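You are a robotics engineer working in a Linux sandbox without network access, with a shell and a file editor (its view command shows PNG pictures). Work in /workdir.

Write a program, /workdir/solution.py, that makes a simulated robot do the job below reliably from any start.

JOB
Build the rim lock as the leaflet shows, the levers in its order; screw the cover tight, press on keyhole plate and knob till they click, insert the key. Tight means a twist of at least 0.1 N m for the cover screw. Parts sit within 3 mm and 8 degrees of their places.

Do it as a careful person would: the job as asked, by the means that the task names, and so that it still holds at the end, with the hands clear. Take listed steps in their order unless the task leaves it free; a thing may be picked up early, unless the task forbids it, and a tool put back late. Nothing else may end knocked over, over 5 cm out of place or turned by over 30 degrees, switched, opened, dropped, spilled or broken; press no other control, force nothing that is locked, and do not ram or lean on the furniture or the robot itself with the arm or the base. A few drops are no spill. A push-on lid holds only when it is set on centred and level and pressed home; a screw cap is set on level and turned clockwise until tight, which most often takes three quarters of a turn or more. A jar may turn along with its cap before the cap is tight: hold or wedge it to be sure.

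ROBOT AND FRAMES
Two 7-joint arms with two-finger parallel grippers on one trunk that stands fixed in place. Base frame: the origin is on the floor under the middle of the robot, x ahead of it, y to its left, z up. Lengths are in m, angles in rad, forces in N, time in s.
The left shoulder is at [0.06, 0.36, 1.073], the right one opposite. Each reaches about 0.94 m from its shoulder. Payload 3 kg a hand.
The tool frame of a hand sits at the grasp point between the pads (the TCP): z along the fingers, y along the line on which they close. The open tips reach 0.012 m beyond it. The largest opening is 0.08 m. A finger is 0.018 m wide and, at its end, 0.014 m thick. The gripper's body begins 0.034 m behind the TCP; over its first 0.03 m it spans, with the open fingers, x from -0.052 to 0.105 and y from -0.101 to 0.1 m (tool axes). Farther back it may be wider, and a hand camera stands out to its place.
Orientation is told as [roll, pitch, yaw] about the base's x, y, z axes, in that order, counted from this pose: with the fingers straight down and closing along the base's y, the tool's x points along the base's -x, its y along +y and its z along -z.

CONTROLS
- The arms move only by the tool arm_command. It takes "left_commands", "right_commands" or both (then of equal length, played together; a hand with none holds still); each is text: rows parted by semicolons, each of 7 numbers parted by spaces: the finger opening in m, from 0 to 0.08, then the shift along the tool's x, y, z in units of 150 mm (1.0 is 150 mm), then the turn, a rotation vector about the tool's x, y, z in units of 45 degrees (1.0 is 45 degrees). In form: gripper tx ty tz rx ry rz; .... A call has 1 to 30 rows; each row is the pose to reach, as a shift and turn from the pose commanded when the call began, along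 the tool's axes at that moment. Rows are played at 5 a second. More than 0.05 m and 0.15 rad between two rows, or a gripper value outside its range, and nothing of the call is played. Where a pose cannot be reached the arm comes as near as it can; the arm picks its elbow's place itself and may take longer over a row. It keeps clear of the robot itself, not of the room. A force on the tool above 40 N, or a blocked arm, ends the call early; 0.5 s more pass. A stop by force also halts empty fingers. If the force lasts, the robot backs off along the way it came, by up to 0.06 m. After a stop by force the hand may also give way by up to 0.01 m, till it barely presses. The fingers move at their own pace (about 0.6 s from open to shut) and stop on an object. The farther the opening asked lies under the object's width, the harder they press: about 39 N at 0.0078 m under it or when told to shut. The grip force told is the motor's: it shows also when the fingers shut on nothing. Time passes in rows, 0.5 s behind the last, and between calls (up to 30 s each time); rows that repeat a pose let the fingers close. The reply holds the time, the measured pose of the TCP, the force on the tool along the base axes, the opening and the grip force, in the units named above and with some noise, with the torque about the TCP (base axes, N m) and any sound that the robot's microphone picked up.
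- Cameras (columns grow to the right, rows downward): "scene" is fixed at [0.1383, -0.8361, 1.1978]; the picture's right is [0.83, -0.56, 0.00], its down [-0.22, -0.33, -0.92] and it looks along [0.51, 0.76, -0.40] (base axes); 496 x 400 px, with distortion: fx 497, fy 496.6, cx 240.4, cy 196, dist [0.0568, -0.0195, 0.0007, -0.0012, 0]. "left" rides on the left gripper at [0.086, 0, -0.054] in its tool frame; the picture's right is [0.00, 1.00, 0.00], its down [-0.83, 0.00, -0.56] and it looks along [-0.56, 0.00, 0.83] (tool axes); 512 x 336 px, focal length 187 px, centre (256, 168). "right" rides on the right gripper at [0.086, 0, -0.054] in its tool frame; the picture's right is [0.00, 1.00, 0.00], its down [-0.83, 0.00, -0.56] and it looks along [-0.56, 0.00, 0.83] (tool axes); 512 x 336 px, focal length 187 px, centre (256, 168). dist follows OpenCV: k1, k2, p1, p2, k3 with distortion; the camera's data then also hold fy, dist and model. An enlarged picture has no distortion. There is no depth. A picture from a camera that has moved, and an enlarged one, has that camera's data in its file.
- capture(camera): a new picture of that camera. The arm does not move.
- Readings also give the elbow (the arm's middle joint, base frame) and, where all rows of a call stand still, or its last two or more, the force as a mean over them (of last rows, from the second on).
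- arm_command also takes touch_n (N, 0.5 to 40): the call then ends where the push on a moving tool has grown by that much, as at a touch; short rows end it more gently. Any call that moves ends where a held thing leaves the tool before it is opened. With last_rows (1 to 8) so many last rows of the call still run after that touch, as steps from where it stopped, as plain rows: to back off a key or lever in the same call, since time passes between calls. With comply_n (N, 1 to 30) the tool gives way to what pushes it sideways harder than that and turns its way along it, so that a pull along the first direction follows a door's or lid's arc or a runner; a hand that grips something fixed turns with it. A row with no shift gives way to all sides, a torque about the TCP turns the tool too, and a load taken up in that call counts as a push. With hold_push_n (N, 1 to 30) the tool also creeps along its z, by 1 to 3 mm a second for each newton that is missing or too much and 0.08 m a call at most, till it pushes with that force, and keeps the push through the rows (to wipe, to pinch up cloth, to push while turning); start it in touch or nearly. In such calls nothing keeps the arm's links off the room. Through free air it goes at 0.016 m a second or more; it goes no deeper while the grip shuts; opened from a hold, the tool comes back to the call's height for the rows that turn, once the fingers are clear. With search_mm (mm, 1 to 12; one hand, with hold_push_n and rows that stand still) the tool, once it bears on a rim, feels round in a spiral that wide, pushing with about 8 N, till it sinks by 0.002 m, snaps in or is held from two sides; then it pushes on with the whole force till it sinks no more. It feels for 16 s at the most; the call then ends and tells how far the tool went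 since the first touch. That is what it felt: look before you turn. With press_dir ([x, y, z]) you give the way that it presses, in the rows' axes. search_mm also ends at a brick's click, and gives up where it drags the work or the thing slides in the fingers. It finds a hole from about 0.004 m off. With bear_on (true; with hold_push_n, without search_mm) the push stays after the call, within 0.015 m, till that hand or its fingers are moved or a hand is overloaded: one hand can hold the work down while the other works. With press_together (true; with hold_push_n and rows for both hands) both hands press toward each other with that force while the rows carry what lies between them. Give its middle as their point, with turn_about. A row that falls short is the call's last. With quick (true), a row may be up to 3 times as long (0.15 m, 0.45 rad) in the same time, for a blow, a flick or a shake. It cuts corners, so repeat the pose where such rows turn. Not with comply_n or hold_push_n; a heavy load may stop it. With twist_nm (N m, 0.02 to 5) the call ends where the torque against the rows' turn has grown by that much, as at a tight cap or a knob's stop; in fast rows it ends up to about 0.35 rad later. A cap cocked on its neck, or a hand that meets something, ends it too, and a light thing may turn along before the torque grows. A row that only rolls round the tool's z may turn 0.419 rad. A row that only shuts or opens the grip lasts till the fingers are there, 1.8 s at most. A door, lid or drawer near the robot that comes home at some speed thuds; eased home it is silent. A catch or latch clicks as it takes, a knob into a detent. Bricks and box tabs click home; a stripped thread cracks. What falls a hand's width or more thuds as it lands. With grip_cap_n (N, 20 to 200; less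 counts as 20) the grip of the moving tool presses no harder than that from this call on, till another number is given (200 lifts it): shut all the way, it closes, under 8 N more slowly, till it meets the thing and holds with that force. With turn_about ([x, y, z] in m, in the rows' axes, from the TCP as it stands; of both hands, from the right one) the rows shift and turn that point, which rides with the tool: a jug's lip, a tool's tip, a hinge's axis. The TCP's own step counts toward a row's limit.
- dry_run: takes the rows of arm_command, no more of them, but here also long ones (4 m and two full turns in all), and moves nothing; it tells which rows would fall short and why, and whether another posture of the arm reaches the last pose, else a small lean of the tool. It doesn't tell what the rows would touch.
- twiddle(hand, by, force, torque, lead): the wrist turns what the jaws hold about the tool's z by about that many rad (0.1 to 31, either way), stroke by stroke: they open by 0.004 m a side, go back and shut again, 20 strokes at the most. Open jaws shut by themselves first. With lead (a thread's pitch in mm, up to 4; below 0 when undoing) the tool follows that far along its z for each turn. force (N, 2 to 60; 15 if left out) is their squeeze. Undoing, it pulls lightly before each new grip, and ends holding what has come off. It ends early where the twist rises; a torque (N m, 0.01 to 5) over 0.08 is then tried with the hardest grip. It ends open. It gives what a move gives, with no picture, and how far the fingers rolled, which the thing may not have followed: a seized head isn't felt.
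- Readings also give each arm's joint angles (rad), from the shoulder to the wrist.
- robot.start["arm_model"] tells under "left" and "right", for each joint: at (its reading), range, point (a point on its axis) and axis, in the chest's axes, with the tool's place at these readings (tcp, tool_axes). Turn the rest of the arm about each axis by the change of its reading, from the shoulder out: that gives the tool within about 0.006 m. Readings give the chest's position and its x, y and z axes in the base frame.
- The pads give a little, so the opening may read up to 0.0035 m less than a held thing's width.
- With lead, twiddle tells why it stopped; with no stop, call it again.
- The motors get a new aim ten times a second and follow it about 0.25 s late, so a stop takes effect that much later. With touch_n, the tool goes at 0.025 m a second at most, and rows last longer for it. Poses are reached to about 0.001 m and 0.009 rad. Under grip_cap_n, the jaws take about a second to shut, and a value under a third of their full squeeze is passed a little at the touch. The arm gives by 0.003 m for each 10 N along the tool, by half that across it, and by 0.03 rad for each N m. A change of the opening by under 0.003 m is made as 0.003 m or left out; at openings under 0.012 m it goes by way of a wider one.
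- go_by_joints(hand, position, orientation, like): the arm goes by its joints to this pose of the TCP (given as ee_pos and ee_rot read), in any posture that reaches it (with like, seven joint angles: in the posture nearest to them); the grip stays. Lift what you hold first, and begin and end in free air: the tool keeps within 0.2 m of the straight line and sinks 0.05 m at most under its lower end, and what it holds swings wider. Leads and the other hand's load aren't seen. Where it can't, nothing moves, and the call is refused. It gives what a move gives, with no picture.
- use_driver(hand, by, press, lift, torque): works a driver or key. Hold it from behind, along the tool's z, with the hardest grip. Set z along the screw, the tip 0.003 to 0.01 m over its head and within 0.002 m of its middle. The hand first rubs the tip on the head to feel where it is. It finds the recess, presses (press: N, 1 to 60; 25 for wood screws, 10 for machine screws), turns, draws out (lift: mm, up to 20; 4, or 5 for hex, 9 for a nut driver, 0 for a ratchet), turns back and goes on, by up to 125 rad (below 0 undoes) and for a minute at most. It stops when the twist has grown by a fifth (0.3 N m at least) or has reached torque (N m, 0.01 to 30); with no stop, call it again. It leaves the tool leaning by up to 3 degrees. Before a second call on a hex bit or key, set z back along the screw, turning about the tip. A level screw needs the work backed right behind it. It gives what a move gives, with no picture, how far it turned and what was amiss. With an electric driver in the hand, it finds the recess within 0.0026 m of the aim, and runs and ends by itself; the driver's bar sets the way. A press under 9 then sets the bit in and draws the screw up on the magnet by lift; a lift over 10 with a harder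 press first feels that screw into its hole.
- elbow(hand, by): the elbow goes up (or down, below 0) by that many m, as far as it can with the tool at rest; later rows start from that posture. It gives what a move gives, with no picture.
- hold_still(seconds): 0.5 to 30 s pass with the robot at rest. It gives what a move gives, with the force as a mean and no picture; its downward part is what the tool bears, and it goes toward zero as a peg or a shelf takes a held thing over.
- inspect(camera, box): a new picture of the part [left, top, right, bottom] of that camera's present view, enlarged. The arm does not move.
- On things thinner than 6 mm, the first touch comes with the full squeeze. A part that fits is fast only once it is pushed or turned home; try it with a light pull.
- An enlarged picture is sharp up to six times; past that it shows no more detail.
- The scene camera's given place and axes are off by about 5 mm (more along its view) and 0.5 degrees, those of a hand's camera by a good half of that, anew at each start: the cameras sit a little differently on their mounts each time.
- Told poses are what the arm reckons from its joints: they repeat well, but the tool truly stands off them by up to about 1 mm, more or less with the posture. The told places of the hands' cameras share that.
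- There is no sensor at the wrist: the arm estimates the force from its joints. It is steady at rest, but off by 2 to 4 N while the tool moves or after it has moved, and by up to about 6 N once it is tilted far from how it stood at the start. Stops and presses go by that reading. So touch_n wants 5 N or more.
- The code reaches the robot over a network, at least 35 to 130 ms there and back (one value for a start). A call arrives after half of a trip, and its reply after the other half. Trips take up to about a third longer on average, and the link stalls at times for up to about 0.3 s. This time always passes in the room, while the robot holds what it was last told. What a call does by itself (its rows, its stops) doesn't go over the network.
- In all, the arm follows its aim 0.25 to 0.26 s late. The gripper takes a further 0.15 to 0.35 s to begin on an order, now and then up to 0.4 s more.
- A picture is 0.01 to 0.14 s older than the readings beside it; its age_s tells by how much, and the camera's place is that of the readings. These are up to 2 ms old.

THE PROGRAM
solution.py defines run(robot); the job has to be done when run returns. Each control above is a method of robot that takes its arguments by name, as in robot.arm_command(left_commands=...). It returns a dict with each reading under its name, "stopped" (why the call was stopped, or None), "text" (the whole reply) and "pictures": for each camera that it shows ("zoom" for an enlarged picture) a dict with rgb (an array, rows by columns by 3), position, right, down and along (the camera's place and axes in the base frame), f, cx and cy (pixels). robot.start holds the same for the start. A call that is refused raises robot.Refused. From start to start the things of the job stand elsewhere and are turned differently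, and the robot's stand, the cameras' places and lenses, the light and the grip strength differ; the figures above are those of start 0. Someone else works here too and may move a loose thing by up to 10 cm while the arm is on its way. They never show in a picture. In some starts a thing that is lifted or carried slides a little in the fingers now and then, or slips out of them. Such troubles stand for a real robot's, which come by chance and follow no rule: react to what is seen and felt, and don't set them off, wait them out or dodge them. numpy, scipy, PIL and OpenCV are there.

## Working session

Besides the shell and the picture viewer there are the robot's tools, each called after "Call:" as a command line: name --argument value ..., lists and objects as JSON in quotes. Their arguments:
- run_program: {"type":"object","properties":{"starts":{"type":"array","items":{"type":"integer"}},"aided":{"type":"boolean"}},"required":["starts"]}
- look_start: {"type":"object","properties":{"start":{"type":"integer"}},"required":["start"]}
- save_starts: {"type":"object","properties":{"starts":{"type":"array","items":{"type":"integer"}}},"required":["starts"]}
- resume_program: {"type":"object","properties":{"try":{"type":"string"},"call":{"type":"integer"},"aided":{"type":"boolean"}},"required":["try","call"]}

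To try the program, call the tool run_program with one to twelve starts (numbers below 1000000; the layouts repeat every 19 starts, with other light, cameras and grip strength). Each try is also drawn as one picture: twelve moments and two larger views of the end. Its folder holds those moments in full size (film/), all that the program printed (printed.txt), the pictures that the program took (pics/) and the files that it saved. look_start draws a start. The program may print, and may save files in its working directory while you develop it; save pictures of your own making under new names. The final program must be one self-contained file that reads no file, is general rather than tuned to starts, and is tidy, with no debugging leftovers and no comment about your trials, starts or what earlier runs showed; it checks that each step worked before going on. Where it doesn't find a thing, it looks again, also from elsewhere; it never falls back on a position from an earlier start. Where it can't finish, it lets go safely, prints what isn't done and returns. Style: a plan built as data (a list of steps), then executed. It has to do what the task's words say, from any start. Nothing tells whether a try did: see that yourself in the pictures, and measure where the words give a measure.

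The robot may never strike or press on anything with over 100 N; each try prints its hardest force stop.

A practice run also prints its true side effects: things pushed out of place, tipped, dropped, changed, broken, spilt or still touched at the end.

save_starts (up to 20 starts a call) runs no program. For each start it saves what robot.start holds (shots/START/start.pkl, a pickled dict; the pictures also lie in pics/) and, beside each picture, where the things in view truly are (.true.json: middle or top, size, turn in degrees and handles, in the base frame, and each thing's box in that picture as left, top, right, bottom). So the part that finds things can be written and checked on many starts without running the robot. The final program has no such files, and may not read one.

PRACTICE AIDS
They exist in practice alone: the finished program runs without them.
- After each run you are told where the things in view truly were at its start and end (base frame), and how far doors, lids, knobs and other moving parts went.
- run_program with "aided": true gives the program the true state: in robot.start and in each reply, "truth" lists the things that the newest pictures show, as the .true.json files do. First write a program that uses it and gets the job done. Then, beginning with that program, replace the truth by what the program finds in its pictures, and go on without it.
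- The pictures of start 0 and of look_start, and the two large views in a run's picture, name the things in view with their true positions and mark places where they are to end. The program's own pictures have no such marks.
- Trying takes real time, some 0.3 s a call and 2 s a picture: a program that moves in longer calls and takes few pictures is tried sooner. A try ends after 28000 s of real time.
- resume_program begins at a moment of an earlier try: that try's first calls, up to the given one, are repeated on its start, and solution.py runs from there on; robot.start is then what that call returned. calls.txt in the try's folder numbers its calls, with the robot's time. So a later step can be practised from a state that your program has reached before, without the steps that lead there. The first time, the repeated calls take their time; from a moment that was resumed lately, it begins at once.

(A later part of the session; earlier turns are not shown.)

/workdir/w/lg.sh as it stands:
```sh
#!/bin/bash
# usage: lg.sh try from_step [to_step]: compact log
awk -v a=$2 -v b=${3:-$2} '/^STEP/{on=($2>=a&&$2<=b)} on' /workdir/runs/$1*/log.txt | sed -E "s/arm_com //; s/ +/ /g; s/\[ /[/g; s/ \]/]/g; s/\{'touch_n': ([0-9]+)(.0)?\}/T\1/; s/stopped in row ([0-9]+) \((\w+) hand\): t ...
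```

```bash
cd /workdir && W=170 w/lg.sh 037_start29 18 20 | grep -v "^TEXT\|^DRIVER" | sed -E "s/\{'hand.*0.25\}//" | awk 'NR<28 || /STEP 19/{f=1} NR==28{f=0} /STEP 19/{f=1} f' | grep -v "view_lock" | head -120
```

```text
STEP 18 tighten the first screw real 417 cpu 39 {'arm_command': 320, 'inspect': 49, 'capture': 3}
 #133 r r18 p=[580.6 -429.5 929.9] w=12.5 F=[0.5 -1.6 0.4] t=198
 #134 l r13 p=[695. -106.7 850.6] w=80.0 F=[1.4 1.7 -1.] t=202
 #135 l r1 p=[695.1 -106.6 850.8] w=30.2 F=[1.4 1.6 -1.] t=203
 #136 l r10 T12 p=[695. -106.4 807.4] w=30.2 F=[1.2 0.2 -0.2] t=206
 fit29 check screwdriver p=[693.26 11.54 746.06] yaw 2.4 tilt 86.4 share 0.64 n 50 d0=[-2.26 0.15 -3.68] [0.02 2.55 0.16]
 fit30 check screwdriver p=[697.75 6.57 728.19] yaw 1.4 tilt 78.7 share 0.54 n 73 d0=[2.24 -17.99 0.14] [-7.71 0.48 7.78]
PRINT tighten the first screw: no way to take the screwdriver
 #138 l r20 p=[585.4 395.9 930.7] w=30.2 F=[2.3 -0.3 -0.9] t=216
 #139 l r4 p=[578.7 429.5 930.5] w=30.2 F=[0.7 0.1 -0.3] t=218
 #140 r r16 p=[653.9 -202.5 1001.4] w=12.5 F=[0.2 -0.8 0.5] t=222
 #141 r r1 p=[653.8 -202.6 1001.4] w=79.6 F=[0.2 -0.8 0.5] t=224
 #149 r r14 p=[578.9 -106.8 1001.8] w=79.6 F=[1. 0.2 0.6] t=228
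 fit31 spot screwdriver p=[695.51 7.86 743.37] yaw 0.1 tilt 86.1 share 0.62 n 378 d0=[0.22 -1.33 -0.04] [-0.27 0.01 0.12]
 fit32 spot screwdriver p=[694.7 9.48 747.8] yaw -0.6 tilt 85.6 share 0.45 n 273 d0=[0.39 -2.93 0.93] [-0.74 0.14 -0.15]
 fit33 spot screwdriver p=[694.53 -10.53 748.36] yaw 0.1 tilt 86.4 share 0.37 n 226 d0=[-0.27 0.7 -0.58] [0.04 0.59 0.26]
 fit34 spot screwdriver p=[543.54 139.25 751.04] yaw 79.1 tilt 85.7 share 0.28 n 114 d0=[5.87 0.36 -0.96] [-0.76 -3.5 0.51]
 fit35 spot screwdriver p=[830.27 96.41 748.87] yaw -97.0 tilt 86.0 share 0.20 n 84 d0=[0.4 -0.4 0.67] [-0.39 0.48 0.19]
 fit36 spot screwdriver p=[791.19 71.34 758.4] yaw -103.8 tilt 85.5 share 0.25 n 136 d0=[1.5 -1.27 0.] [-0.88 -0.28 -0.47]
 fit37 spot screwdriver p=[516.62 95.47 783.52] yaw 79.7 tilt 85.1 share 0.24 n 121 d0=[2.4 -1.73 0.33] [-1.33 -1.59 -0.11]
 fit38 spot screwdriver p=[823.59 59.09 760.01] yaw -106.5 tilt 85.9 share 0.22 n 133 d0=[-1.04 -1.18 -0.23] [-0.51 0.43 0.2]
 fit39 spot screwdriver p=[724.42 -6.66 774.5] yaw -11.5 tilt 86.6 share 0.27 n 165 d0=[1.08 1.32 -0.11] [0.25 -0.33 -0.2]
 fit40 spot screwdriver p=[828.05 98.11 765.24] yaw -89.8 tilt 85.4 share 0.25 n 149 d0=[-1.07 -0.51 0.94] [-1.01 0.9 -0.16]
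 fit41 spot screwdriver p=[830.52 74.62 763.32] yaw -99.7 tilt 86.6 share 0.21 n 127 d0=[-1.8 0.62 -0.04] [0.19 0.78 -0.15]
 fit42 spot screwdriver p=[823.58 54.45 763.37] yaw -106.4 tilt 85.4 share 0.24 n 141 d0=[0.36 -2.39 0.41] [-0.97 -0.06 -0.43]
 fit43 spot screwdriver p=[694.65 13.42 746.45] yaw 0.2 tilt 86.6 share 0.46 n 282 d0=[-1.72 1.69 0.29] [0.17 0.56 -0.08]
 fit44 spot screwdriver p=[694.27 -4.38 748.95] yaw 0.2 tilt 86.5 share 0.37 n 228 d0=[0.23 -0.24 -0.31] [0.14 0.14 0.17]
STEP 19 tighten the second screw real 1068 cpu 149 {'arm_command': 756, 'inspect': 135, 'capture': 19}
 #316 l r20 p=[577.4 429.7 931.4] w=30.2 F=[0.6 -0.3 0.3] t=576
 #317 l r3 p=[577.5 429.7 931.2] w=30.2 F=[-0.1 -0.1 0.1] t=578
 #318 r r20 p=[698.9 -110.4 850.1] w=79.6 F=[0.7 2.1 1.7] t=584
 #319 r r1 p=[698.8 -110.1 850.2] w=79.6 F=[0.8 2.1 1.2] t=585
 #320 r r1 p=[698.8 -110.2 850.2] w=29.9 F=[0.8 2.2 1.2] t=587
 #321 r r13 T12 p=[698.9 -109.4 791.1] w=29.9 F=[1.4 1.2 -1.2] t=590
 fit220 check screwdriver p=[696.57 8.12 746.64] yaw 0.0 tilt 86.6 share 0.52 n 114 d0=[-2.07 -0.28 3.5] [-0.02 0.26 0.02]
 fit221 check screwdriver p=[694.49 7. 740.57] yaw 0.6 tilt 84.7 share 0.61 n 126 d0=[-4.14 -6.4 4.27] [-1.92 0.9 -0.22]
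 #323 r r3 p=[697.8 -108.1 774.2] w=26.9 F=[0.8 0.8 -0.3] t=598
 #324 r r9 T7 p=[698.1 -108.3 762.] w=27.2 F=[-0.2 0.9 5.5] t=600
 #325 r r1 p=[697.7 -108.4 761.3] w=26.1 F=[0. 0.6 3.6] t=601
 #326 r r8 p=[615.7 -76.7 790.5] w=26.1 F=[-0.5 0.1 0.1] t=603
 #327 r r6 T12 p=[616. -77.2 769.4] w=26.1 F=[1. 0.7 0.2] t=605
 #328 r r6 T7 p=[616.1 -77. 761.4] w=26.1 F=[0.9 1.3 -0.4] t=607
 #329 r r1 p=[616.1 -77. 761.4] w=34.1 F=[0.9 1.2 0.1] t=608
 #330 r r5 p=[615.6 -76.7 790.8] w=34.1 F=[-0.2 1.2 -0.8] t=610
 #331 r r20 p=[581.2 -429.9 929.3] w=34.1 F=[-0.8 0.5 -0.7] t=615
 #332 r r1 p=[581.3 -429.8 929.3] w=34.1 F=[-0.7 0.5 -0.7] t=616
 #333 l r20 p=[614.2 -75.6 905.4] w=30.2 F=[0.6 0.9 -0.2] t=621
 #334 l r3 p=[614.3 -74.9 850.9] w=30.2 F=[1.8 -0.7 -2.4] t=622
 #335 l r1 p=[614.3 -74.9 850.9] w=37.3 F=[1.8 -0.5 -2.5] t=623
 #336 l r11 T12 p=[614.3 -75.1 803.2] w=37.3 F=[0.2 0. -0.1] t=626
 fit222 check screwdriver p=[615.73 42.28 746.11] yaw -0.1 tilt 86.4 share 0.57 n 48 d0=[0.73 0.05 -2.28] [-0. -0.06 -0.]
 fit223 check screwdriver p=[615.96 31.9 738.05] yaw -0.3 tilt 85.5 share 0.73 n 57 d0=[0.96 -8.65 7.57] [-0.93 0.2 -6.82]
 #338 l r3 p=[615.3 -77.3 771.8] w=37.3 F=[-1.4 0.4 -1.2] t=632
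 #339 l r9 T7 p=[615.1 -77.1 757.8] w=37.3 F=[0.4 -1.3 -0.1] t=634
 #340 l r1 p=[615.1 -77.1 757.9] w=26.5 F=[0. -1.5 0.2] t=636
 #341 l r14 p=[634. -65.8 878.8] w=26.5 F=[0.1 1.1 -2.8] t=639
 #342 r r13 p=[635.5 -157.2 948.5] w=34.1 F=[-2.8 -1.2 -2.] t=642
 #343 r r1 p=[636. -157.2 948.4] w=48.1 F=[-2.8 -0.5 -2.4] t=644
 fit224 driver_in_hand screwdriver p=[635.8 23.11 799.98] yaw -4.7 tilt 51.4 share 0.57 n 125 d0=[0.88 2.57 -2.1] [1.49 -0.54 -0.19]
 #346 r r2 p=[634.7 -149.6 938.1] w=48.1 F=[-3. -1.5 -1.9] t=646
 #347 r r11 T8 p=[634.8 -113.8 909.5] w=48.1 F=[-2.8 -1.3 -2.8] t=649
 #348 r r1 p=[634.9 -114.1 910.] w=28.9 F=[-2.8 -1.4 -3.] t=651
 #349 l r1 p=[634. -65.8 878.7] w=50.5 F=[0.2 0.3 -1.6] t=652
 #350 l r6 p=[633.8 -8.8 920.7] w=50.5 F=[0.2 -0.3 -1.5] t=654
 #351 hold_st r r1 {'seconds': 0.5} p=[634.9 -113.7 909.7] w=29.0 F=[-2.5 -1. -3.4] t=655
 #352 r r14 p=[729.7 -37.1 970.9] w=29.0 F=[1. 1.7 -2.8] t=658 right hand out of reach, approached as far as the arm can: row 11 (row 11: the arm would meet the other arm
PRINT tighten the second screw: the right arm was stopped on its way
 #353 l r20 p=[585.7 366.9 931.2] w=50.5 F=[3.1 1.1 -2.] t=663
 #354 l r6 p=[577.7 428.9 930.5] w=50.5 F=[1.2 -1.5 -1.8] t=665
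 #355 r r6 p=[742.8 -25.8 971.4] w=29.0 F=[-0.1 0.2 -1.] t=666
 #356 l r18 p=[566.5 179.7 850.8] w=50.5 F=[0.8 1. -1.4] t=671
 #357 l r1 p=[566.4 180.5 851.] w=80.0 F=[0.4 0.8 -0.8] t=672
 fit227 driver_in_hand screwdriver p=[741.04 -22.06 793.34] yaw -0.1 tilt 1.2 share 0.62 n 72 d0=[0.32 2.76 -1.87] [0.94 -0.16 -0.02]
 fit228 view_screw screw p=[741.51 -25.84 763.66] yaw -88.7 tilt 0.4 share 0.75 n 122 d0=[0.36 0.59 2.33] [0.36 -0.42 -0.]
 #362 r r2 p=[741.8 -28.7 966.3] w=29.0 F=[0. 1. -0.7] t=675
 #363 r r3 p=[742.3 -29.1 963.1] w=29.0 F=[-0.9 -0.6 -0.5] t=676
 #364 use_dri r r1  p=[741.9 -26.6 952.3] w=29.0 F=[1.4 0.3 -0.7] t=739 turn
 #365 r r4 p=[742. -26.8 973.3] w=29.0 F=[0.9 1.1 -1.2] t=741
 #366 r r17 p=[742.7 -28.6 973.5] w=29.0 F=[1. 0.8 1.1] t=745
 fit231 driver_in_hand screwdriver p=[740.37 -25.22 799.88] yaw -0.1 tilt 1.3 share 0.61 n 66 d0=[-0.84 -0.15 4.23] [-0.09 0.34 0.01]
 fit232 view_screw screw p=[740.58 -25.76 762.07] yaw -88.7 tilt 0.5 share 0.62 n 102 d0=[0.22 -0.21 0.53] [-0.08 -0.33 -0.]
PRINT tighten the second screw: the second screw is not tight yet
 #371 r r6 p=[742.8 -29. 967.6] w=29.0 F=[0.5 1.2 -0.5] t=748
 fit235 driver_in_hand screwdriver p=[741.32 -25.34 794.3] yaw -0.1 tilt 1.3 share 0.65 n 72 d0=[0.54 0.02 0.33] [0.07 -0.09 0.02]
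 fit236 view_screw screw p=[741.7 -25.81 762.21] yaw -88.7 tilt 0.2 share 0.66 n 104 d0=[0.33 0.63 0.46] [0.32 -0.42 -0.]
 #376 r r2 p=[743. -29.2 960.3] w=29.0 F=[0.3 1.1 0.] t=750
 #377 r r3 p=[742.1 -28.7 957.5] w=29.0 F=[-1.5 0.8 0.7] t=752
 #378 use_dri r r1  p=[742. -25.6 951.6] w=29.0 F=[0.4 0.4 -1.7] t=803 turne
 #379 r r4 p=[742.3 -25.6 971.4] w=29.0 F=[0.4 2.3 -2.4] t=805
 #380 r r18 p=[743.1 -29.3 965.8] w=29.0 F=[-0.1 1.1 -0.5] t=809
 fit239 driver_in_hand screwdriver p=[741.69 -26.34 792.09] yaw 0.0 tilt 1.0 share 0.60 n 67 d0=[0.14 -0.41 -0.47] [-0.14 -0.09 -0.]
 fit240 view_screw screw p=[741.5 -25.73 761.23] yaw -88.7 tilt 0.3 share 0.63 n 98 d0=[0.25 0.51 -0.55] [0.19 -0.13 0.]
PRINT tighten the second screw: the second screw is not tight yet
 #385 r r6 p=[743.3 -28.9 965.6] w=29.0 F=[0.8 0.2 -0.1] t=812
 fit243 driver_in_hand screwdriver p=[741.18 -25.96 792.14] yaw 0.0 tilt 1.1 share 0.58 n 65 d0=[-0.72 -0.02 0.05] [-0.05 0.29 0.01]
 fit244 view_screw screw p=[741.58 -25.79 761.26] yaw -88.7 tilt 0.2 share 0.63 n 96 d0=[0.24 0.55 -0.57] [0.33 -0.22 0.]
 #390 r r2 p=[743.2 -29. 958.4] w=29.0 F=[1.7 0.4 -0.5] t=815
 #391 r r3 p=[743.1 -28.3 955.4] w=29.0 F=[-0.1 1.5 -0.7] t=816
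 #392 use_dri r r1  p=[741.6 -26.5 950.3] w=29.0 F=[-0.9 0.9 -0.4] t=868 tu
 #393 r r4 p=[741.7 -26.6 970.7] w=29.0 F=[-0.4 1.7 -0.8] t=870
 #394 r r17 p=[744. -29.1 965.5] w=29.0 F=[0.2 1. -0.4] t=874
 fit247 driver_in_hand screwdriver p=[742.62 -26.29 791.7] yaw 0.6 tilt 1.1 share 0.63 n 70 d0=[1.15 -0.07 0.05] [0.02 -0.22 0.01]
 fit248 view_screw screw p=[741.49 -25.85 759.3] yaw -88.7 tilt 0.5 share 0.60 n 93 d0=[0.18 0.64 -2.55] [0.36 0.11 0.]
PRINT tighten the second screw: the second screw is not tight yet
 #399 r r6 p=[742.5 -28.4 964.2] w=29.0 F=[-0.1 1.6 -0.2] t=877
 fit251 driver_in_hand screwdriver p=[740.4 -25.57 790.41] yaw 0.6 tilt 1.3 share 0.62 n 69 d0=[-0.72 0.1 0.] [0.04 0.29 0.01]
 fit252 view_screw screw p=[741.55 -25.74 759.52] yaw -88.7 tilt 0.2 share 0.67 n 97 d0=[0.27 0.58 -2.46] [0.26 -0.2 0.]
 #404 r r2 p=[743.3 -28.1 957.3] w=29.0 F=[-0.5 0.4 -1.4] t=880
 #405 r r3 p=[743.5 -28.2 954.1] w=29.0 F=[0.1 1. -1.1] t=881
 #406 r r3 p=[742.8 -29.1 953.9] w=29.0 F=[0.4 1.6 0.1] t=882
 #407 r r3 p=[742.5 -27.7 954.6] w=29.0 F=[-0.2 0.7 -1.6] t=884
 #408 use_dri r r1  p=[741.8 -27.3 943.9] w=29.0 F=[-0.2 1.1 0.2] t=934 turn
 #409 r r4 p=[741.6 -27.1 963.6] w=29.0 F=[0.8 1.1 -0.3] t=936
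 #410 r r18 p=[743.8 -27.4 963.9] w=29.0 F=[-0.6 1.9 -0.1] t=940
 fit255 driver_in_hand screwdriver p=[741.75 -25.4 790.23] yaw 0.2 tilt 1.1 share 0.64 n 72 d0=[-0.01 -0.14 0.25] [-0.02 0.11 0.01]
 fit256 view_screw screw p=[740.63 -25.71 758.62] yaw -88.8 tilt 0.4 share 0.59 n 64 d0=[0.22 -0.29 -3.26] [0.5 -0.09 0.]
STEP 20 put the screwdriver back real 2327 cpu 178 {'arm_command': 1060, 'inspect': 179, 'capture': 19, 'hold_still': 2, 'use_driver': 881}
 #415 r r14 p=[643.9 -105.3 963.8] w=0.0 F=[-2.4 -1.3 -2.7] t=944 stopped in row 10 (right hand): the held thing left the tool; the commanded pose is now the measured one
PRINT put the screwdriver back: the screwdriver slipped out of the right hand
 #416 l r17 p=[578.4 429.9 930.6] w=80.0 F=[0. 0.6 -2.7] t=948
```

```bash
cd /workdir && W=170 w/lg.sh 037_start29 20 20 | grep -v " spot " | head -70; grep -n "screwdriver" runs/037_start29/log.txt | head -8 | cut -c1-170; W=170 w/lg.sh 037_start29 18 18 | grep -v " spot " | sed -n '10,70p'
```

```text
STEP 20 put the screwdriver back real 2327 cpu 178 {'arm_command': 1060, 'inspect': 179, 'capture': 19, 'hold_still': 2, 'use_driver': 881}
 #415 r r14 p=[643.9 -105.3 963.8] w=0.0 F=[-2.4 -1.3 -2.7] t=944 stopped in row 10 (right hand): the held thing left the tool; the commanded pose is now the measured one
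PRINT put the screwdriver back: the screwdriver slipped out of the right hand
 #416 l r17 p=[578.4 429.9 930.6] w=80.0 F=[0. 0.6 -2.7] t=948
 #417 r r20 p=[609.3 -169.6 1001.8] w=0.0 F=[-0.3 2.7 1.4] t=953
 #418 r r2 p=[609.3 -169.8 1001.7] w=0.0 F=[-0.3 2.4 1.5] t=954
 #419 r r1 p=[609.3 -169.8 1001.7] w=79.8 F=[-0.3 2.4 1.4] t=956
 #427 r r14 p=[526.3 -80.6 1001.5] w=79.8 F=[0.9 0.8 0.] t=960
 #433 r r12 p=[676.1 -110.7 849.5] w=79.8 F=[-0.3 0.4 1.5] t=967
 #435 r r18 p=[680.3 -120.7 849.9] w=79.8 F=[1.3 0.7 -0.9] t=971
 fit281 confirm screwdriver p=[666.95 -12.39 745.35] yaw 10.0 tilt 86.4 share 0.66 n 384 d0=[0.79 -1.42 0.64] [-0.29 -0.41 0.25]
 #437 r r15 p=[581.2 -430.2 929.9] w=79.8 F=[0.6 1.1 -0.6] t=976
 #438 l r20 p=[686.3 -127.4 878.1] w=80.0 F=[0.3 -0.6 -1.5] t=981
 #439 l r2 p=[686.4 -127.3 850.5] w=80.0 F=[0.9 0.2 -1.8] t=982
 #440 l r1 p=[686.5 -127.3 850.5] w=32.0 F=[0.9 0.1 -1.8] t=983
 #441 l r13 T12 p=[686.3 -126.8 791.7] w=32.0 F=[0.5 0.1 -2.4] t=987
 fit282 check screwdriver p=[667.57 -9.92 745.98] yaw 9.8 tilt 86.3 share 0.61 n 118 d0=[1.04 0.1 -2.32] [-0.04 -0.18 -0.01]
 fit283 check screwdriver p=[667.16 -7.53 750.81] yaw 10.0 tilt 88.0 share 0.66 n 110 d0=[1.07 5.08 -4.43] [1.58 -0.33 7.08]
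 #443 l r3 p=[686.4 -124.9 775.2] w=32.0 F=[0.4 -1. -1.9] t=992
 #444 l r9 T7 p=[686.3 -125.3 761.1] w=32.0 F=[-0.6 -0.6 -1.9] t=994
 #445 l r1 p=[686.3 -125.2 760.8] w=26.3 F=[-1.4 -0.4 -0.4] t=995
 #446 l r7 p=[695.9 -109.1 791.7] w=26.3 F=[-1.3 0.1 -1.9] t=997
 #447 l r6 T12 p=[695.6 -108.7 769.5] w=26.3 F=[-0.6 1.8 -4.1] t=999
 #448 l r6 T7 p=[695.2 -108.7 760.9] w=26.3 F=[-0.5 -0.8 -1.8] t=1001
 #449 l r1 p=[695.2 -108.8 761.3] w=34.2 F=[-0.1 1.3 0.2] t=1002
 #450 l r5 p=[695.8 -109.1 790.7] w=34.3 F=[0.3 0. -2.4] t=1004
 #451 l r8 p=[696.1 -107.8 827.6] w=34.3 F=[0.6 -0.4 -2.6] t=1006
 #452 l r1 p=[696.1 -107.8 827.6] w=50.3 F=[0.6 -0.3 -2.6] t=1007
 fit284 check screwdriver p=[696.66 9.39 746.65] yaw -0.4 tilt 86.7 share 0.59 n 85 d0=[0.08 0.09 -1.27] [0.13 -0.39 -0.02]
 fit285 check screwdriver p=[696.57 8.82 746.1] yaw -0.4 tilt 86.8 share 0.60 n 89 d0=[-0. -0.5 -0.74] [0.17 -0.36 -0.13]
 #454 l r20 p=[578. 429.9 930.7] w=50.3 F=[0. -1.2 -2.6] t=1015
 #455 l r3 p=[578. 429.5 930.5] w=50.3 F=[-0.5 -0.5 -2.1] t=1016
END 00:46:19 {'arm_command': 1169, 'inspect': 191, 'capture': 21, 'hold_still': 2, 'use_driver': 881}
123:  fit29 check screwdriver p=[693.26  11.54 746.06] yaw 2.4 tilt 86.4 share 0.64 n 50 d0=[-2.26  0.15 -3.68] [0.02 2.55 0.16]
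124:  fit30 check screwdriver p=[697.75   6.57 728.19] yaw 1.4 tilt 78.7 share 0.54 n 73 d0=[  2.24 -17.99   0.14] [-7.71  0.48  7.78]
125:PRINT tighten the first screw: no way to take the screwdriver
131:  fit31 spot screwdriver p=[695.51   7.86 743.37] yaw 0.1 tilt 86.1 share 0.62 n 378 d0=[ 0.22 -1.33 -0.04] [-0.27  0.01  0.12]
132:  fit32 spot screwdriver p=[694.7    9.48 747.8 ] yaw -0.6 tilt 85.6 share 0.45 n 273 d0=[ 0.39 -2.93  0.93] [-0.74  0.14 -0.15]
133:  fit33 spot screwdriver p=[694.53 -10.53 748.36] yaw 0.1 tilt 86.4 share 0.37 n 226 d0=[-0.27  0.7  -0.58] [0.04 0.59 0.26]
134:  fit34 spot screwdriver p=[543.54 139.25 751.04] yaw 79.1 tilt 85.7 share 0.28 n 114 d0=[ 5.87  0.36 -0.96] [-0.76 -3.5   0.51]
135:  fit35 spot screwdriver p=[830.27  96.41 748.87] yaw -97.0 tilt 86.0 share 0.20 n 84 d0=[ 0.4  -0.4   0.67] [-0.39  0.48  0.19]
 #139 l r4 p=[578.7 429.5 930.5] w=30.2 F=[0.7 0.1 -0.3] t=218
 #140 r r16 p=[653.9 -202.5 1001.4] w=12.5 F=[0.2 -0.8 0.5] t=222
 #141 r r1 p=[653.8 -202.6 1001.4] w=79.6 F=[0.2 -0.8 0.5] t=224
 #149 r r14 p=[578.9 -106.8 1001.8] w=79.6 F=[1. 0.2 0.6] t=228
 #155 r r11 p=[686.8 -92.1 849.6] w=79.6 F=[-0.8 1.9 -0.3] t=236
 #157 r r16 p=[691.3 -102.8 849.4] w=79.6 F=[0.2 0.7 1.] t=240
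 fit55 confirm screwdriver p=[696.57 7.28 744.91] yaw 0.2 tilt 86.3 share 0.65 n 386 d0=[1.05 -0.7 0.54] [0.15 0.06 0.31]
 #159 r r15 p=[580.8 -430. 929.8] w=79.6 F=[-1.6 1.2 0.6] t=246
 #160 l r20 p=[696.4 -108.9 903.6] w=30.2 F=[0. -0.6 -0.4] t=251
 #161 l r3 p=[696.3 -109. 850.2] w=30.2 F=[1.6 2. 0.3] t=252
 #162 l r10 T12 p=[696. -108.8 806.7] w=30.2 F=[1.8 1.7 0.5] t=255
 fit56 check screwdriver p=[696.17 11.32 745.67] yaw 1.2 tilt 86.2 share 0.51 n 51 d0=[-0.39 0.09 -4.05] [-0.05 1.05 0.07]
 fit57 check screwdriver p=[695.79 10.51 752.46] yaw 1.4 tilt 90.0 share 0.57 n 43 d0=[-0.72 6.81 -2.8] [3.64 1.5 -6.47]
PRINT tighten the first screw: no way to take the screwdriver
 #164 l r20 p=[584.9 395.1 929.7] w=30.2 F=[0.8 0.2 -0.8] t=265
 #165 l r4 p=[577.7 429.6 930.6] w=30.2 F=[0. 1.2 -0.4] t=267
 #166 r r17 p=[568. -37.2 1021.5] w=79.6 F=[-0.1 0.1 -1.3] t=271
 #174 r r14 p=[587.5 -177.4 1021.7] w=79.6 F=[-0.7 1.3 0.1] t=276
 #182 r r17 p=[688.2 -91. 849.8] w=79.6 F=[0.4 0.2 0.1] t=286
 #184 r r16 p=[692.5 -102.3 850.1] w=79.6 F=[0.1 0.8 -0.1] t=290
 fit82 confirm screwdriver p=[697.19 7.16 745.47] yaw -0.2 tilt 86.3 share 0.64 n 379 d0=[1.26 -0.52 0.92] [-0.03 -0.56 0.01]
 #186 r r16 p=[581.5 -429.3 929.7] w=79.6 F=[0.7 1.7 -0.4] t=296
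 #187 l r20 p=[696.2 -109.2 903.2] w=30.2 F=[0.8 1.5 -1.6] t=301
 #188 l r3 p=[695.9 -109.5 850.] w=30.2 F=[-1.7 0. 0.7] t=302
 #189 l r10 T12 p=[696.4 -109.3 807.2] w=30.2 F=[1.7 0.4 0.7] t=305
 fit83 check screwdriver p=[698.8 11.06 745.7] yaw -0.2 tilt 86.2 share 0.56 n 57 d0=[1.6 0.09 -3.91] [-0.1 -0.03 -0.]
 fit84 check screwdriver p=[698.77 11.24 745.37] yaw -0.2 tilt 86.0 share 0.57 n 58 d0=[1.57 -0.24 -4.11] [-0.27 -0.01 -0.47]
PRINT tighten the first screw: no way to take the screwdriver
 #191 l r20 p=[585.3 396.2 931.1] w=30.2 F=[-0.3 0.7 0.1] t=314
 #192 l r4 p=[578.3 429.6 930.3] w=30.2 F=[1.3 -1.2 -0.2] t=316
 #193 r r17 p=[638.9 -240.3 1041.4] w=79.6 F=[0. 0.1 0.7] t=320
 #201 r r14 p=[540.1 -113.5 1041.7] w=79.6 F=[0.4 0.2 -0.9] t=324
 #207 r r13 p=[686.2 -92.1 849.2] w=79.6 F=[0.4 -0.1 -1.1] t=335
 #209 r r16 p=[689.8 -101.9 849.7] w=79.6 F=[0.2 0.6 -1.3] t=339
 fit109 confirm screwdriver p=[696.58 7.09 745.86] yaw 0.1 tilt 86.5 share 0.67 n 393 d0=[2.36 -1.45 0.78] [-0.36 -0.17 0.22]
 #211 r r16 p=[580.5 -429.7 929.9] w=79.6 F=[0.6 0.6 -0.1] t=345
 #212 l r20 p=[696.3 -109.3 903.8] w=30.2 F=[0.9 0.4 -0.3] t=350
 #213 l r3 p=[696. -109.5 849.7] w=30.2 F=[0.3 0.6 -2.] t=352
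 #214 l r10 T12 p=[696. -109.1 806.9] w=30.2 F=[1.4 -1.8 0.2] t=354
 fit110 check screwdriver p=[692.27 10.74 746.23] yaw 3.0 tilt 86.5 share 0.55 n 54 d0=[-4.3 0.18 -3.65] [0.06 2.93 0.18]
 fit111 check screwdriver p=[696.03 10.21 743.34] yaw 1.1 tilt 85.3 share 0.57 n 65 d0=[-0.57 -2.75 -3.29] [-1.2 1.04 0.15]
PRINT tighten the first screw: no way to take the screwdriver
 #216 l r20 p=[584.7 396.5 930.8] w=30.2 F=[1.6 0. 0.2] t=364
 #217 l r4 p=[577.6 429.9 930.7] w=30.2 F=[1.6 1. -1.6] t=365
 #218 r r19 p=[530.9 -22.5 1061.6] w=79.6 F=[1.3 -0.2 -0.9] t=370
 #224 r r14 p=[556.1 -203.1 1061.5] w=79.6 F=[0.4 1.6 0.5] t=374
 #232 r r18 p=[687.6 -90.9 849.1] w=79.6 F=[-0.5 0.3 1.5] t=387
 #234 r r16 p=[692.6 -101.9 849.6] w=79.6 F=[1.1 0.6 0.2] t=390
 fit136 confirm screwdriver p=[696.37 7.22 745.94] yaw 0.2 tilt 86.6 share 0.65 n 383 d0=[0.69 0.16 1.45] [0.46 -0.23 0.31]
 #236 r r15 p=[580.9 -429.5 930.] w=79.6 F=[0.6 2.9 -0.6] t=396
 #237 l r20 p=[695.9 -106.9 877.5] w=30.2 F=[-1.2 0.8 -0.1] t=401
 #238 l r2 p=[695.6 -106.5 850.] w=30.2 F=[0. -0.1 0.2] t=402
 #239 l r11 T12 p=[696.4 -106.7 801.3] w=30.2 F=[1.8 -0.4 -0.3] t=405
 fit137 check screwdriver p=[695.91 11.75 746.68] yaw 1.0 tilt 86.6 share 0.70 n 52 d0=[-0.45 0.23 -4.52] [0.01 0.78 0.05]
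 fit138 check screwdriver p=[695.15 10.6 743.14] yaw 0.9 tilt 85.3 share 0.62 n 55 d0=[-1.23 -3.37 -3.59] [-1.44 1.14 -6.12]
PRINT tighten the first screw: no way to take the screwdriver
 #241 l r20 p=[578. 429.9 930.8] w=30.2 F=[0.7 0. -1.2] t=415
 #242 l r3 p=[578.2 429.6 930.7] w=30.2 F=[1.6 -0.1 -1.8] t=416
 #243 r r18 p=[624. -276.6 1081.4] w=79.6 F=[-0.2 -0.5 -0.8] t=420
 #251 r r14 p=[499.9 -117.9 1081.8] w=79.6 F=[1.3 0. 0.3] t=425
 #257 r r15 p=[686.3 -91.1 849.8] w=79.6 F=[0.8 1. -0.4] t=436
```

View /workdir/runs/037_start29/film.png

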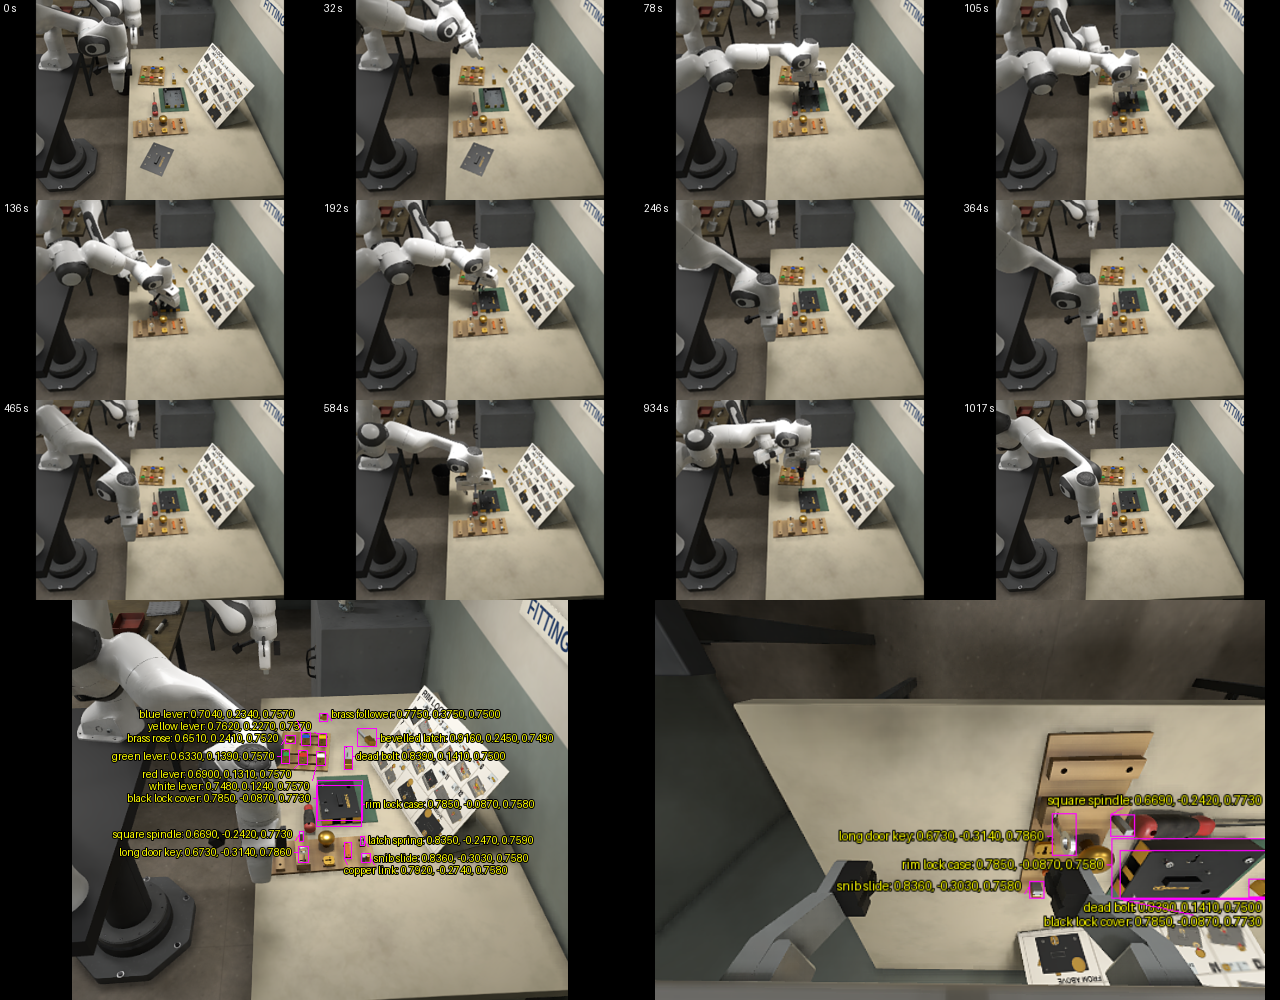

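```bash
cd /workdir && grep -n "def screw" -A32 w/src_v6/d_arm.py; grep -n "def head_gap" -B30 -A50 w/src_v6/g_locksmith.py | sed -n '28,90p'; W=170 w/lg.sh 037_start27 15 15 | head -75
```

```text
155:    def screw(self, width, turns, twist):
156-        """Turns a head of this width between the open fingers; tells whether it stands the twist (N m) after that."""
157-        opening, start, firm = self.opening, self.roll(self.aim), False
158-        for _ in range(int(np.ceil(360 * turns / self.STROKE))):
159-            self.set_opening(opening)
160-            if not (self.roll_to(np.mean(self.WRIST) + self.STROKE / 2) and self.grip(width)
161-                    and self.spin(self.STROKE)):
162-                break
163-        else:
164-            self.set_opening(opening)
165-            firm = self.roll_to(start + self.STROKE / 4) and self.grip(width) and self.resists(twist)
166-        self.set_opening(opening)
167-        self.roll_to(start)
168-        return firm
169-
170-    def roll_to(self, roll):
171-        return self.spin(self.sign * (roll - self.roll(self.aim)))
172-
173-    def resists(self, twist):
174-        """Whether the gripped thing stops several short turns by this twist; one reading alone is too unsure."""
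175-        stops = 0
176-        for _ in range(14):
177-            stops += not self.spin(10, 5.5, twist_nm=twist) and "torque grew" in self.text
178-            if stops == 3:
179-                return True
180-        return False
181-
182-    def unwind(self):
183-        """Rises, then parks by the joints, in a posture like the one at the start."""
184-        self.move(self.within_reach(lifted(self.aim, max(self.parking[2, 3] - self.aim[2, 3], 0))))
185-        self.order(self.robot.go_by_joints, hand=self.side, position=(self.parking[:3, 3] / 1000).tolist(),
186-                   orientation=[0, 0, 0], like=list(map(float, self.robot.start[f"{self.side}_joint angles"])))
187-        self.aim = self.pose
497-            raise Setback(f"the {name} did not click")
498-        self.clicked.add(name)
499-
500:    def head_gap(self, name):
501-        """How far a screw's head is known to stand above the cover."""
502-        return self.bench.built[name][2, 3] + 11 - LID
503-
504-    def measure_screw(self, name):
505-        place, seat = self.bench.pose(name), self.bench.built[name]
506-        views = self.look_at(place, apply(place, SCREW.shape.corners))
507-        fit = self.lookout.in_lock(views, name, self.bench.pose("case") @ shift(*seat[:2, 3], 19.5), 0.9, 4.5)
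508-        if fit.share < self.lookout.SEEN:
509-            self.bench.loose[name] = self.bench.pose("case") @ self.bench.built.pop(name)
510-            raise Setback(f"the {name} does not show in its place", name)
511-        self.bench.built[name] = shift(*seat[:2, 3], (inverse(self.bench.pose("case")) @ fit.pose)[2, 3])
512-
513-    def turn_screw(self, name):
514-        """Feels for the cover beside a screw and turns it home from just above that; tells whether it is firm."""
515-        arm, tool, firm = self.right, self.stand_over(name, LID), False
516-        self.give_way(self.left, tool, 350)
517-        self.travel(arm, lifted(tool, 14), 19)
518-        arm.lower(17, 5)
519-        cover = arm.pose[2, 3] - tool[2, 3]
520-        if cover < 2.5:
521-            arm.settle(lifted(tool, cover + 1.0), 0.4, 3)
522-            firm = arm.screw(SCREW.grips[0].width, max(self.head_gap(name), 0) / self.PITCH + 1.2, self.TIGHT)
523-        arm.move(lifted(arm.aim, 30), step=8)
524-        return firm
525-
526-    def tighten(self, name):
527-        """Turns a screw with the fingers till it stands the twist with its head on the cover."""
528-        if name not in self.bench.built:
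529-            self.fit(name, self.seats[name])
530-        firm = self.turn_screw(name)
531-        self.measure_screw(name)
532-        if not firm or self.head_gap(name) > 0.7:
533-            raise Setback(f"the {name} is not tight yet")
STEP 15 fit the cover real 123 cpu 23 {'arm_command': 74, 'inspect': 18, 'capture': 3}
 #44 r r16 p=[806.5 -482.3 850.4] w=9.7 F=[-0.4 1.3 -0.2] t=64
 #45 r r1 p=[806.4 -482.3 850.3] w=29.7 F=[0.1 0.3 -0.1] t=65
 #46 r r14 T12 p=[806.6 -482.2 786.2] w=29.7 F=[0.5 -0.4 -0.4] t=68 
 fit6 check cover p=[805.29 -481.87 739.43] yaw -71.8 tilt 0.1 share 0.84 n 319 d0=[-0.14 1.6 -0.51] [-0.04 0.06 0.07]
 #48 r r3 p=[808.1 -481.4 769.5] w=25.7 F=[-0.1 -0.6 -1.6] t=70 
 #49 r r9 T7 p=[808.1 -481.5 755.5] w=25.7 F=[1.7 0.9 1.2] t=72 
 #50 r r1 p=[808. -481.5 755.4] w=13.8 F=[2.5 0.7 1.3] t=73
 #51 r r17 p=[773.7 -157.3 818.] w=0.0 F=[2.4 -0.1 -0.5] t=76 stopped in row 12 (right hand): the held thing left the tool; the commanded pose is now the measured one
PRINT fit the cover: the cover slipped out of the right hand
 #52 r r14 p=[713.8 -259. 997.] w=0.0 F=[2.5 -0.5 0.4] t=79
 #53 r r1 p=[713.8 -259. 997.1] w=80.0 F=[2.4 -0.3 0.5] t=81
 #61 r r14 p=[654. -159. 997.] w=80.0 F=[0.8 -0.2 -0.8] t=85
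 fit7 spot cover p=[813.99 -218.95 767.49] yaw -76.1 tilt 3.8 share 0.44 n 406 d0=[-1.11 -0.87 0.48] [-1.17 3.64 1.34]
 fit8 spot cover p=[817.71 -217.05 760.81] yaw -76.7 tilt 3.7 share 0.40 n 349 d0=[0.59 -0.01 2.8] [0.79 3.65 -0.36]
 fit9 spot cover p=[767.9 -53.77 740.93] yaw 89.0 tilt 0.9 share 0.40 n 92 d0=[-0.46 -1.54 -0.6] [-0.3 -0.84 -0.02]
 fit10 spot cover p=[813.39 -224.3 767.08] yaw -81.8 tilt 1.0 share 0.25 n 241 d0=[0.34 0.37 0.07] [-0.36 -0.97 -0.06]
 fit11 spot cover p=[769.94 -53.9 741.7] yaw 88.9 tilt 0.5 share 0.42 n 113 d0=[2.37 -2.95 -1.32] [-0.4 -0.35 1.82]
 fit12 spot cover p=[811.92 -218.3 766.65] yaw -74.5 tilt 0.4 share 0.27 n 248 d0=[0.18 0.34 -0.36] [-0.26 0.34 -0.41]
 fit13 spot cover p=[803.65 -222.04 775.6] yaw 105.4 tilt 0.8 share 0.30 n 270 d0=[0.12 0.65 1.09] [0.75 -0.25 -0.15]
 fit14 spot cover p=[760.05 -77.78 748.34] yaw 15.6 tilt 1.3 share 0.21 n 144 d0=[0.94 -0.68 -0.67] [-0.24 1.31 0.49]
 fit15 spot cover p=[667.53 -277.69 748.83] yaw 1.5 tilt 1.5 share 0.35 n 159 d0=[0.01 -0.23 -1.67] [-0.7 1.35 0.3]
 fit16 spot cover p=[814.06 -224.67 752.33] yaw 112.2 tilt 0.2 share 0.24 n 196 d0=[0.89 -0.16 0.33] [-0.1 -0.18 0.26]
 fit17 spot cover p=[767.16 -248.28 766.38] yaw -83.8 tilt 1.0 share 0.22 n 171 d0=[0.02 -0.18 0.88] [-0.11 -1. -0.21]
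 fit18 spot cover p=[773.47 -248.68 769.61] yaw -88.5 tilt 0.9 share 0.16 n 118 d0=[-0.23 0.32 -0.4] [0.09 0.87 0.33]
 fit19 spot cover p=[669.96 -277.87 742.75] yaw -177.1 tilt 1.0 share 0.74 n 137 d0=[0.6 0.12 -0.28] [0.86 0.39 -0.25]
 fit20 spot cover p=[692.85 -274.61 748.43] yaw -177.1 tilt 1.9 share 0.29 n 151 d0=[0.76 0.24 -0.59] [-1.92 0.18 0.1]
 fit21 spot cover p=[820.07 -221.1 753.54] yaw -74.1 tilt 1.2 share 0.30 n 224 d0=[-0.34 0.84 0.03] [-0.06 1.2 -0.32]
 fit22 spot cover p=[760.88 -94.67 758.31] yaw 88.3 tilt 0.4 share 0.20 n 108 d0=[-0.43 -0.36 -1.24] [-0.26 -0.35 -0.55]
 fit23 spot cover p=[814.53 -218.46 766.23] yaw -77.6 tilt 2.2 share 0.32 n 299 d0=[0.26 -1.01 0.72] [-0.56 2.12 1.02]
 fit24 spot cover p=[756.36 -98.48 746.91] yaw -91.1 tilt 0.7 share 0.35 n 255 d0=[1.23 -0.28 2.37] [0.15 -0.72 -0.15]
 fit25 spot cover p=[740.95 -102.45 780.63] yaw -90.8 tilt 1.4 share 0.27 n 261 d0=[0.43 -0.4 1.62] [-1.24 -0.66 0.07]
 fit26 spot cover p=[764.81 -61.81 753.67] yaw 89.1 tilt 1.4 share 0.29 n 219 d0=[-0.94 0.23 0.1] [-0.03 -1.38 0.06]
 fit27 spot cover p=[728.2 -274.83 746.3] yaw -176.8 tilt 2.1 share 0.37 n 188 d0=[-0.54 0.24 -1.21] [1.05 1.84 -0.25]
 fit28 spot cover p=[816.37 -219.15 764.09] yaw -77.4 tilt 2.5 share 0.40 n 372 d0=[-0.67 -0.43 1.58] [-0.53 2.49 1.53]
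 fit29 spot cover p=[724.51 -272.98 752.23] yaw 3.2 tilt 1.3 share 0.38 n 195 d0=[-0.76 -0.12 0.22] [-1.19 -0.5 -0.25]
 fit30 spot cover p=[757.4 -90.03 744.59] yaw -89.6 tilt 0.6 share 0.28 n 149 d0=[1.36 0.12 1.58] [0.24 0.57 -0.54]
 fit31 spot cover p=[759.53 -94.92 764.13] yaw -91.1 tilt 0.6 share 0.27 n 174 d0=[0.33 -0.3 0.23] [0.32 -0.79 -0.24]
PRINT fit the cover: the cover was not found
 #67 r r10 p=[650.6 -90.6 1017.2] w=80.0 F=[0.7 0. -0.2] t=95
 #75 r r14 p=[653.4 -227.7 1016.6] w=80.0 F=[1.3 1.5 -0.3] t=99 
 fit32 spot cover p=[813.33 -218.4 768.] yaw -75.4 tilt 2.3 share 0.35 n 325 d0=[-0.27 2.25 -0.5] [0.96 2.12 1.37]
 fit33 spot cover p=[809.73 -216.94 769.88] yaw -79.8 tilt 0.7 share 0.28 n 257 d0=[0.31 0.37 -0.13] [0.3 0.69 0.06]
 fit34 spot cover p=[819.09 -232.9 743.19] yaw 106.4 tilt 1.4 share 0.25 n 146 d0=[0.14 -0.18 0.12] [-1.03 -0.97 -0.03]
 fit35 spot cover p=[760. -97.12 736.83] yaw -90.8 tilt 2.1 share 0.26 n 40 d0=[-1.33 -0.68 -0.22] [-2.03 -0.32 0.23]
 fit36 spot cover p=[671.92 -273.58 748.1] yaw -176.7 tilt 1.0 share 0.33 n 117 d0=[-1.57 0.84 -2.44] [0.36 0.89 0.45]
 fit37 spot cover p=[809.04 -217.15 769.44] yaw -78.6 tilt 1.5 share 0.27 n 245 d0=[0.44 0.54 0.93] [0.91 1.23 -2.04]
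 fit38 spot cover p=[759.41 -259.57 769.42] yaw -177.7 tilt 0.2 share 0.21 n 173 d0=[-0.15 -0.68 0.91] [0.15 -0.1 0.14]
 fit39 spot cover p=[749.61 -97.9 769.28] yaw -91.1 tilt 2.3 share 0.27 n 256 d0=[0.14 0.74 0.78] [2.31 -0.25 -0.04]
 fit40 spot cover p=[767.88 -271.59 746.94] yaw -177.8 tilt 0.8 share 0.25 n 153 d0=[-1.34 -0.77 -0.57] [-0.58 0.5 1.6]
 fit41 spot cover p=[761.87 -93.25 745.6] yaw -85.4 tilt 1.1 share 0.24 n 122 d0=[-0.27 0.67 -0.41] [0.23 -1.07 -0.93]
 fit42 spot cover p=[762.79 -91.5 743.53] yaw -96.9 tilt 1.6 share 0.24 n 89 d0=[-0.61 -0.27 0.53] [0.88 -1.37 0.47]
 fit43 spot cover p=[771.68 -238.17 757.68] yaw -84.3 tilt 1.1 share 0.25 n 142 d0=[0.44 0.54 -0.33] [0.85 -0.65 -1.45]
 fit44 spot cover p=[977.51 -211.72 755.56] yaw -93.7 tilt 1.2 share 0.31 n 280 d0=[-0.25 0.01 0.52] [1.17 -0.3 0.14]
 fit45 spot cover p=[962.96 -215.42 766.48] yaw -94.8 tilt 2.3 share 0.30 n 269 d0=[-0.13 -1.79 -0.53] [-2.32 -0.11 -0.04]
 fit46 spot cover p=[812.47 -218.47 768.94] yaw -77.9 tilt 1.9 share 0.34 n 323 d0=[-0.33 -0.2 -1.07] [-1.49 1.14 0.24]
 fit47 spot cover p=[732.75 -276.67 744.19] yaw 2.6 tilt 3.2 share 0.22 n 50 d0=[1.54 -2.31 2.68] [-2.86 -1.34 -0.3]
 fit48 spot cover p=[812.3 -218.45 768.98] yaw -78.0 tilt 2.1 share 0.34 n 319 d0=[0.19 0.88 -1.03] [-1.66 1.22 0.42]
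 fit49 spot cover p=[832.5 -216.52 741.63] yaw -76.4 tilt 1.3 share 0.29 n 116 d0=[-0.36 0.05 1.62] [1.29 0.31 0.93]
 fit50 spot cover p=[766.19 -65.27 755.21] yaw 89.6 tilt 0.7 share 0.24 n 166 d0=[0.37 0.6 0.2] [0.24 0.69 0.29]
 fit51 spot cover p=[969.2 -156.37 772.1] yaw -85.5 tilt 0.4 share 0.23 n 206 d0=[0.21 1.47 -0.9] [0.35 -0.06 -0.27]
 fit52 spot cover p=[671.56 -279.33 743.88] yaw 0.4 tilt 1.1 share 0.31 n 45 d0=[-1.13 -0.98 -0.62] [-1.08 0.04 -0.44]
 fit53 spot cover p=[759.4 -96.73 765.58] yaw -92.5 tilt 1.4 share 0.23 n 186 d0=[0.08 0.76 -1.43] [-1.24 -0.75 -0.46]
 fit54 spot cover p=[956.99 -218.22 778.12] yaw -102.2 tilt 1.7 share 0.23 n 192 d0=[0.67 -0.28 0.61] [0.62 -1.63 -0.05]
 fit55 spot cover p=[730.65 -277.82 738.56] yaw 0.9 tilt 2.2 share 0.31 n 25 d0=[1.23 -0.19 1.56] [1.2 1.79 -0.18]
 fit56 spot cover p=[758.01 -95.39 765.48] yaw -91.0 tilt 0.5 share 0.22 n 156 d0=[-0.2 -0.83 0.58] [-0.4 -0.49 -0.1]
PRINT fit the cover: the cover was not found
 #83 r r10 p=[695.1 -294.4 1036.3] w=80.0 F=[1. 0.6 -0.7] t=109
 #91 r r14 p=[613.8 -160.1 1036.8] w=80.0 F=[0.6 -0.4 0.6] t=113
 fit57 spot cover p=[814.82 -219.41 766.41] yaw -78.9 tilt 0.6 share 0.31 n 297 d0=[-0.07 0.65 -0.59] [-0.17 0.55 0.52]
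 fit58 spot cover p=[814.44 -218.92 767.24] yaw -75.5 tilt 4.4 share 0.48 n 450 d0=[-0.97 -0.54 -1.27] [-1.16 4.2 0.93]
 fit59 spot cover p=[979.36 -203.85 768.36] yaw -82.1 tilt 0.6 share 0.27 n 209 d0=[-0.08 0.51 -0.15] [0.55 -0.31 -0.07]
 fit60 spot cover p=[967.15 -219.5 771.9] yaw -93.4 tilt 1.0 share 0.32 n 241 d0=[-0.06 -1.3 1.9] [-0.5 0.84 0.56]
 fit61 spot cover p=[816.92 -219.36 763.52] yaw -77.8 tilt 1.7 share 0.37 n 354 d0=[-0.34 1.89 1.02] [0. 1.75 -0.34]
 fit62 spot cover p=[967.79 -223.63 771.1] yaw -94.6 tilt 0.6 share 0.27 n 208 d0=[-0.24 0.62 -0.4] [-0.62 -0.04 -0.06]
```

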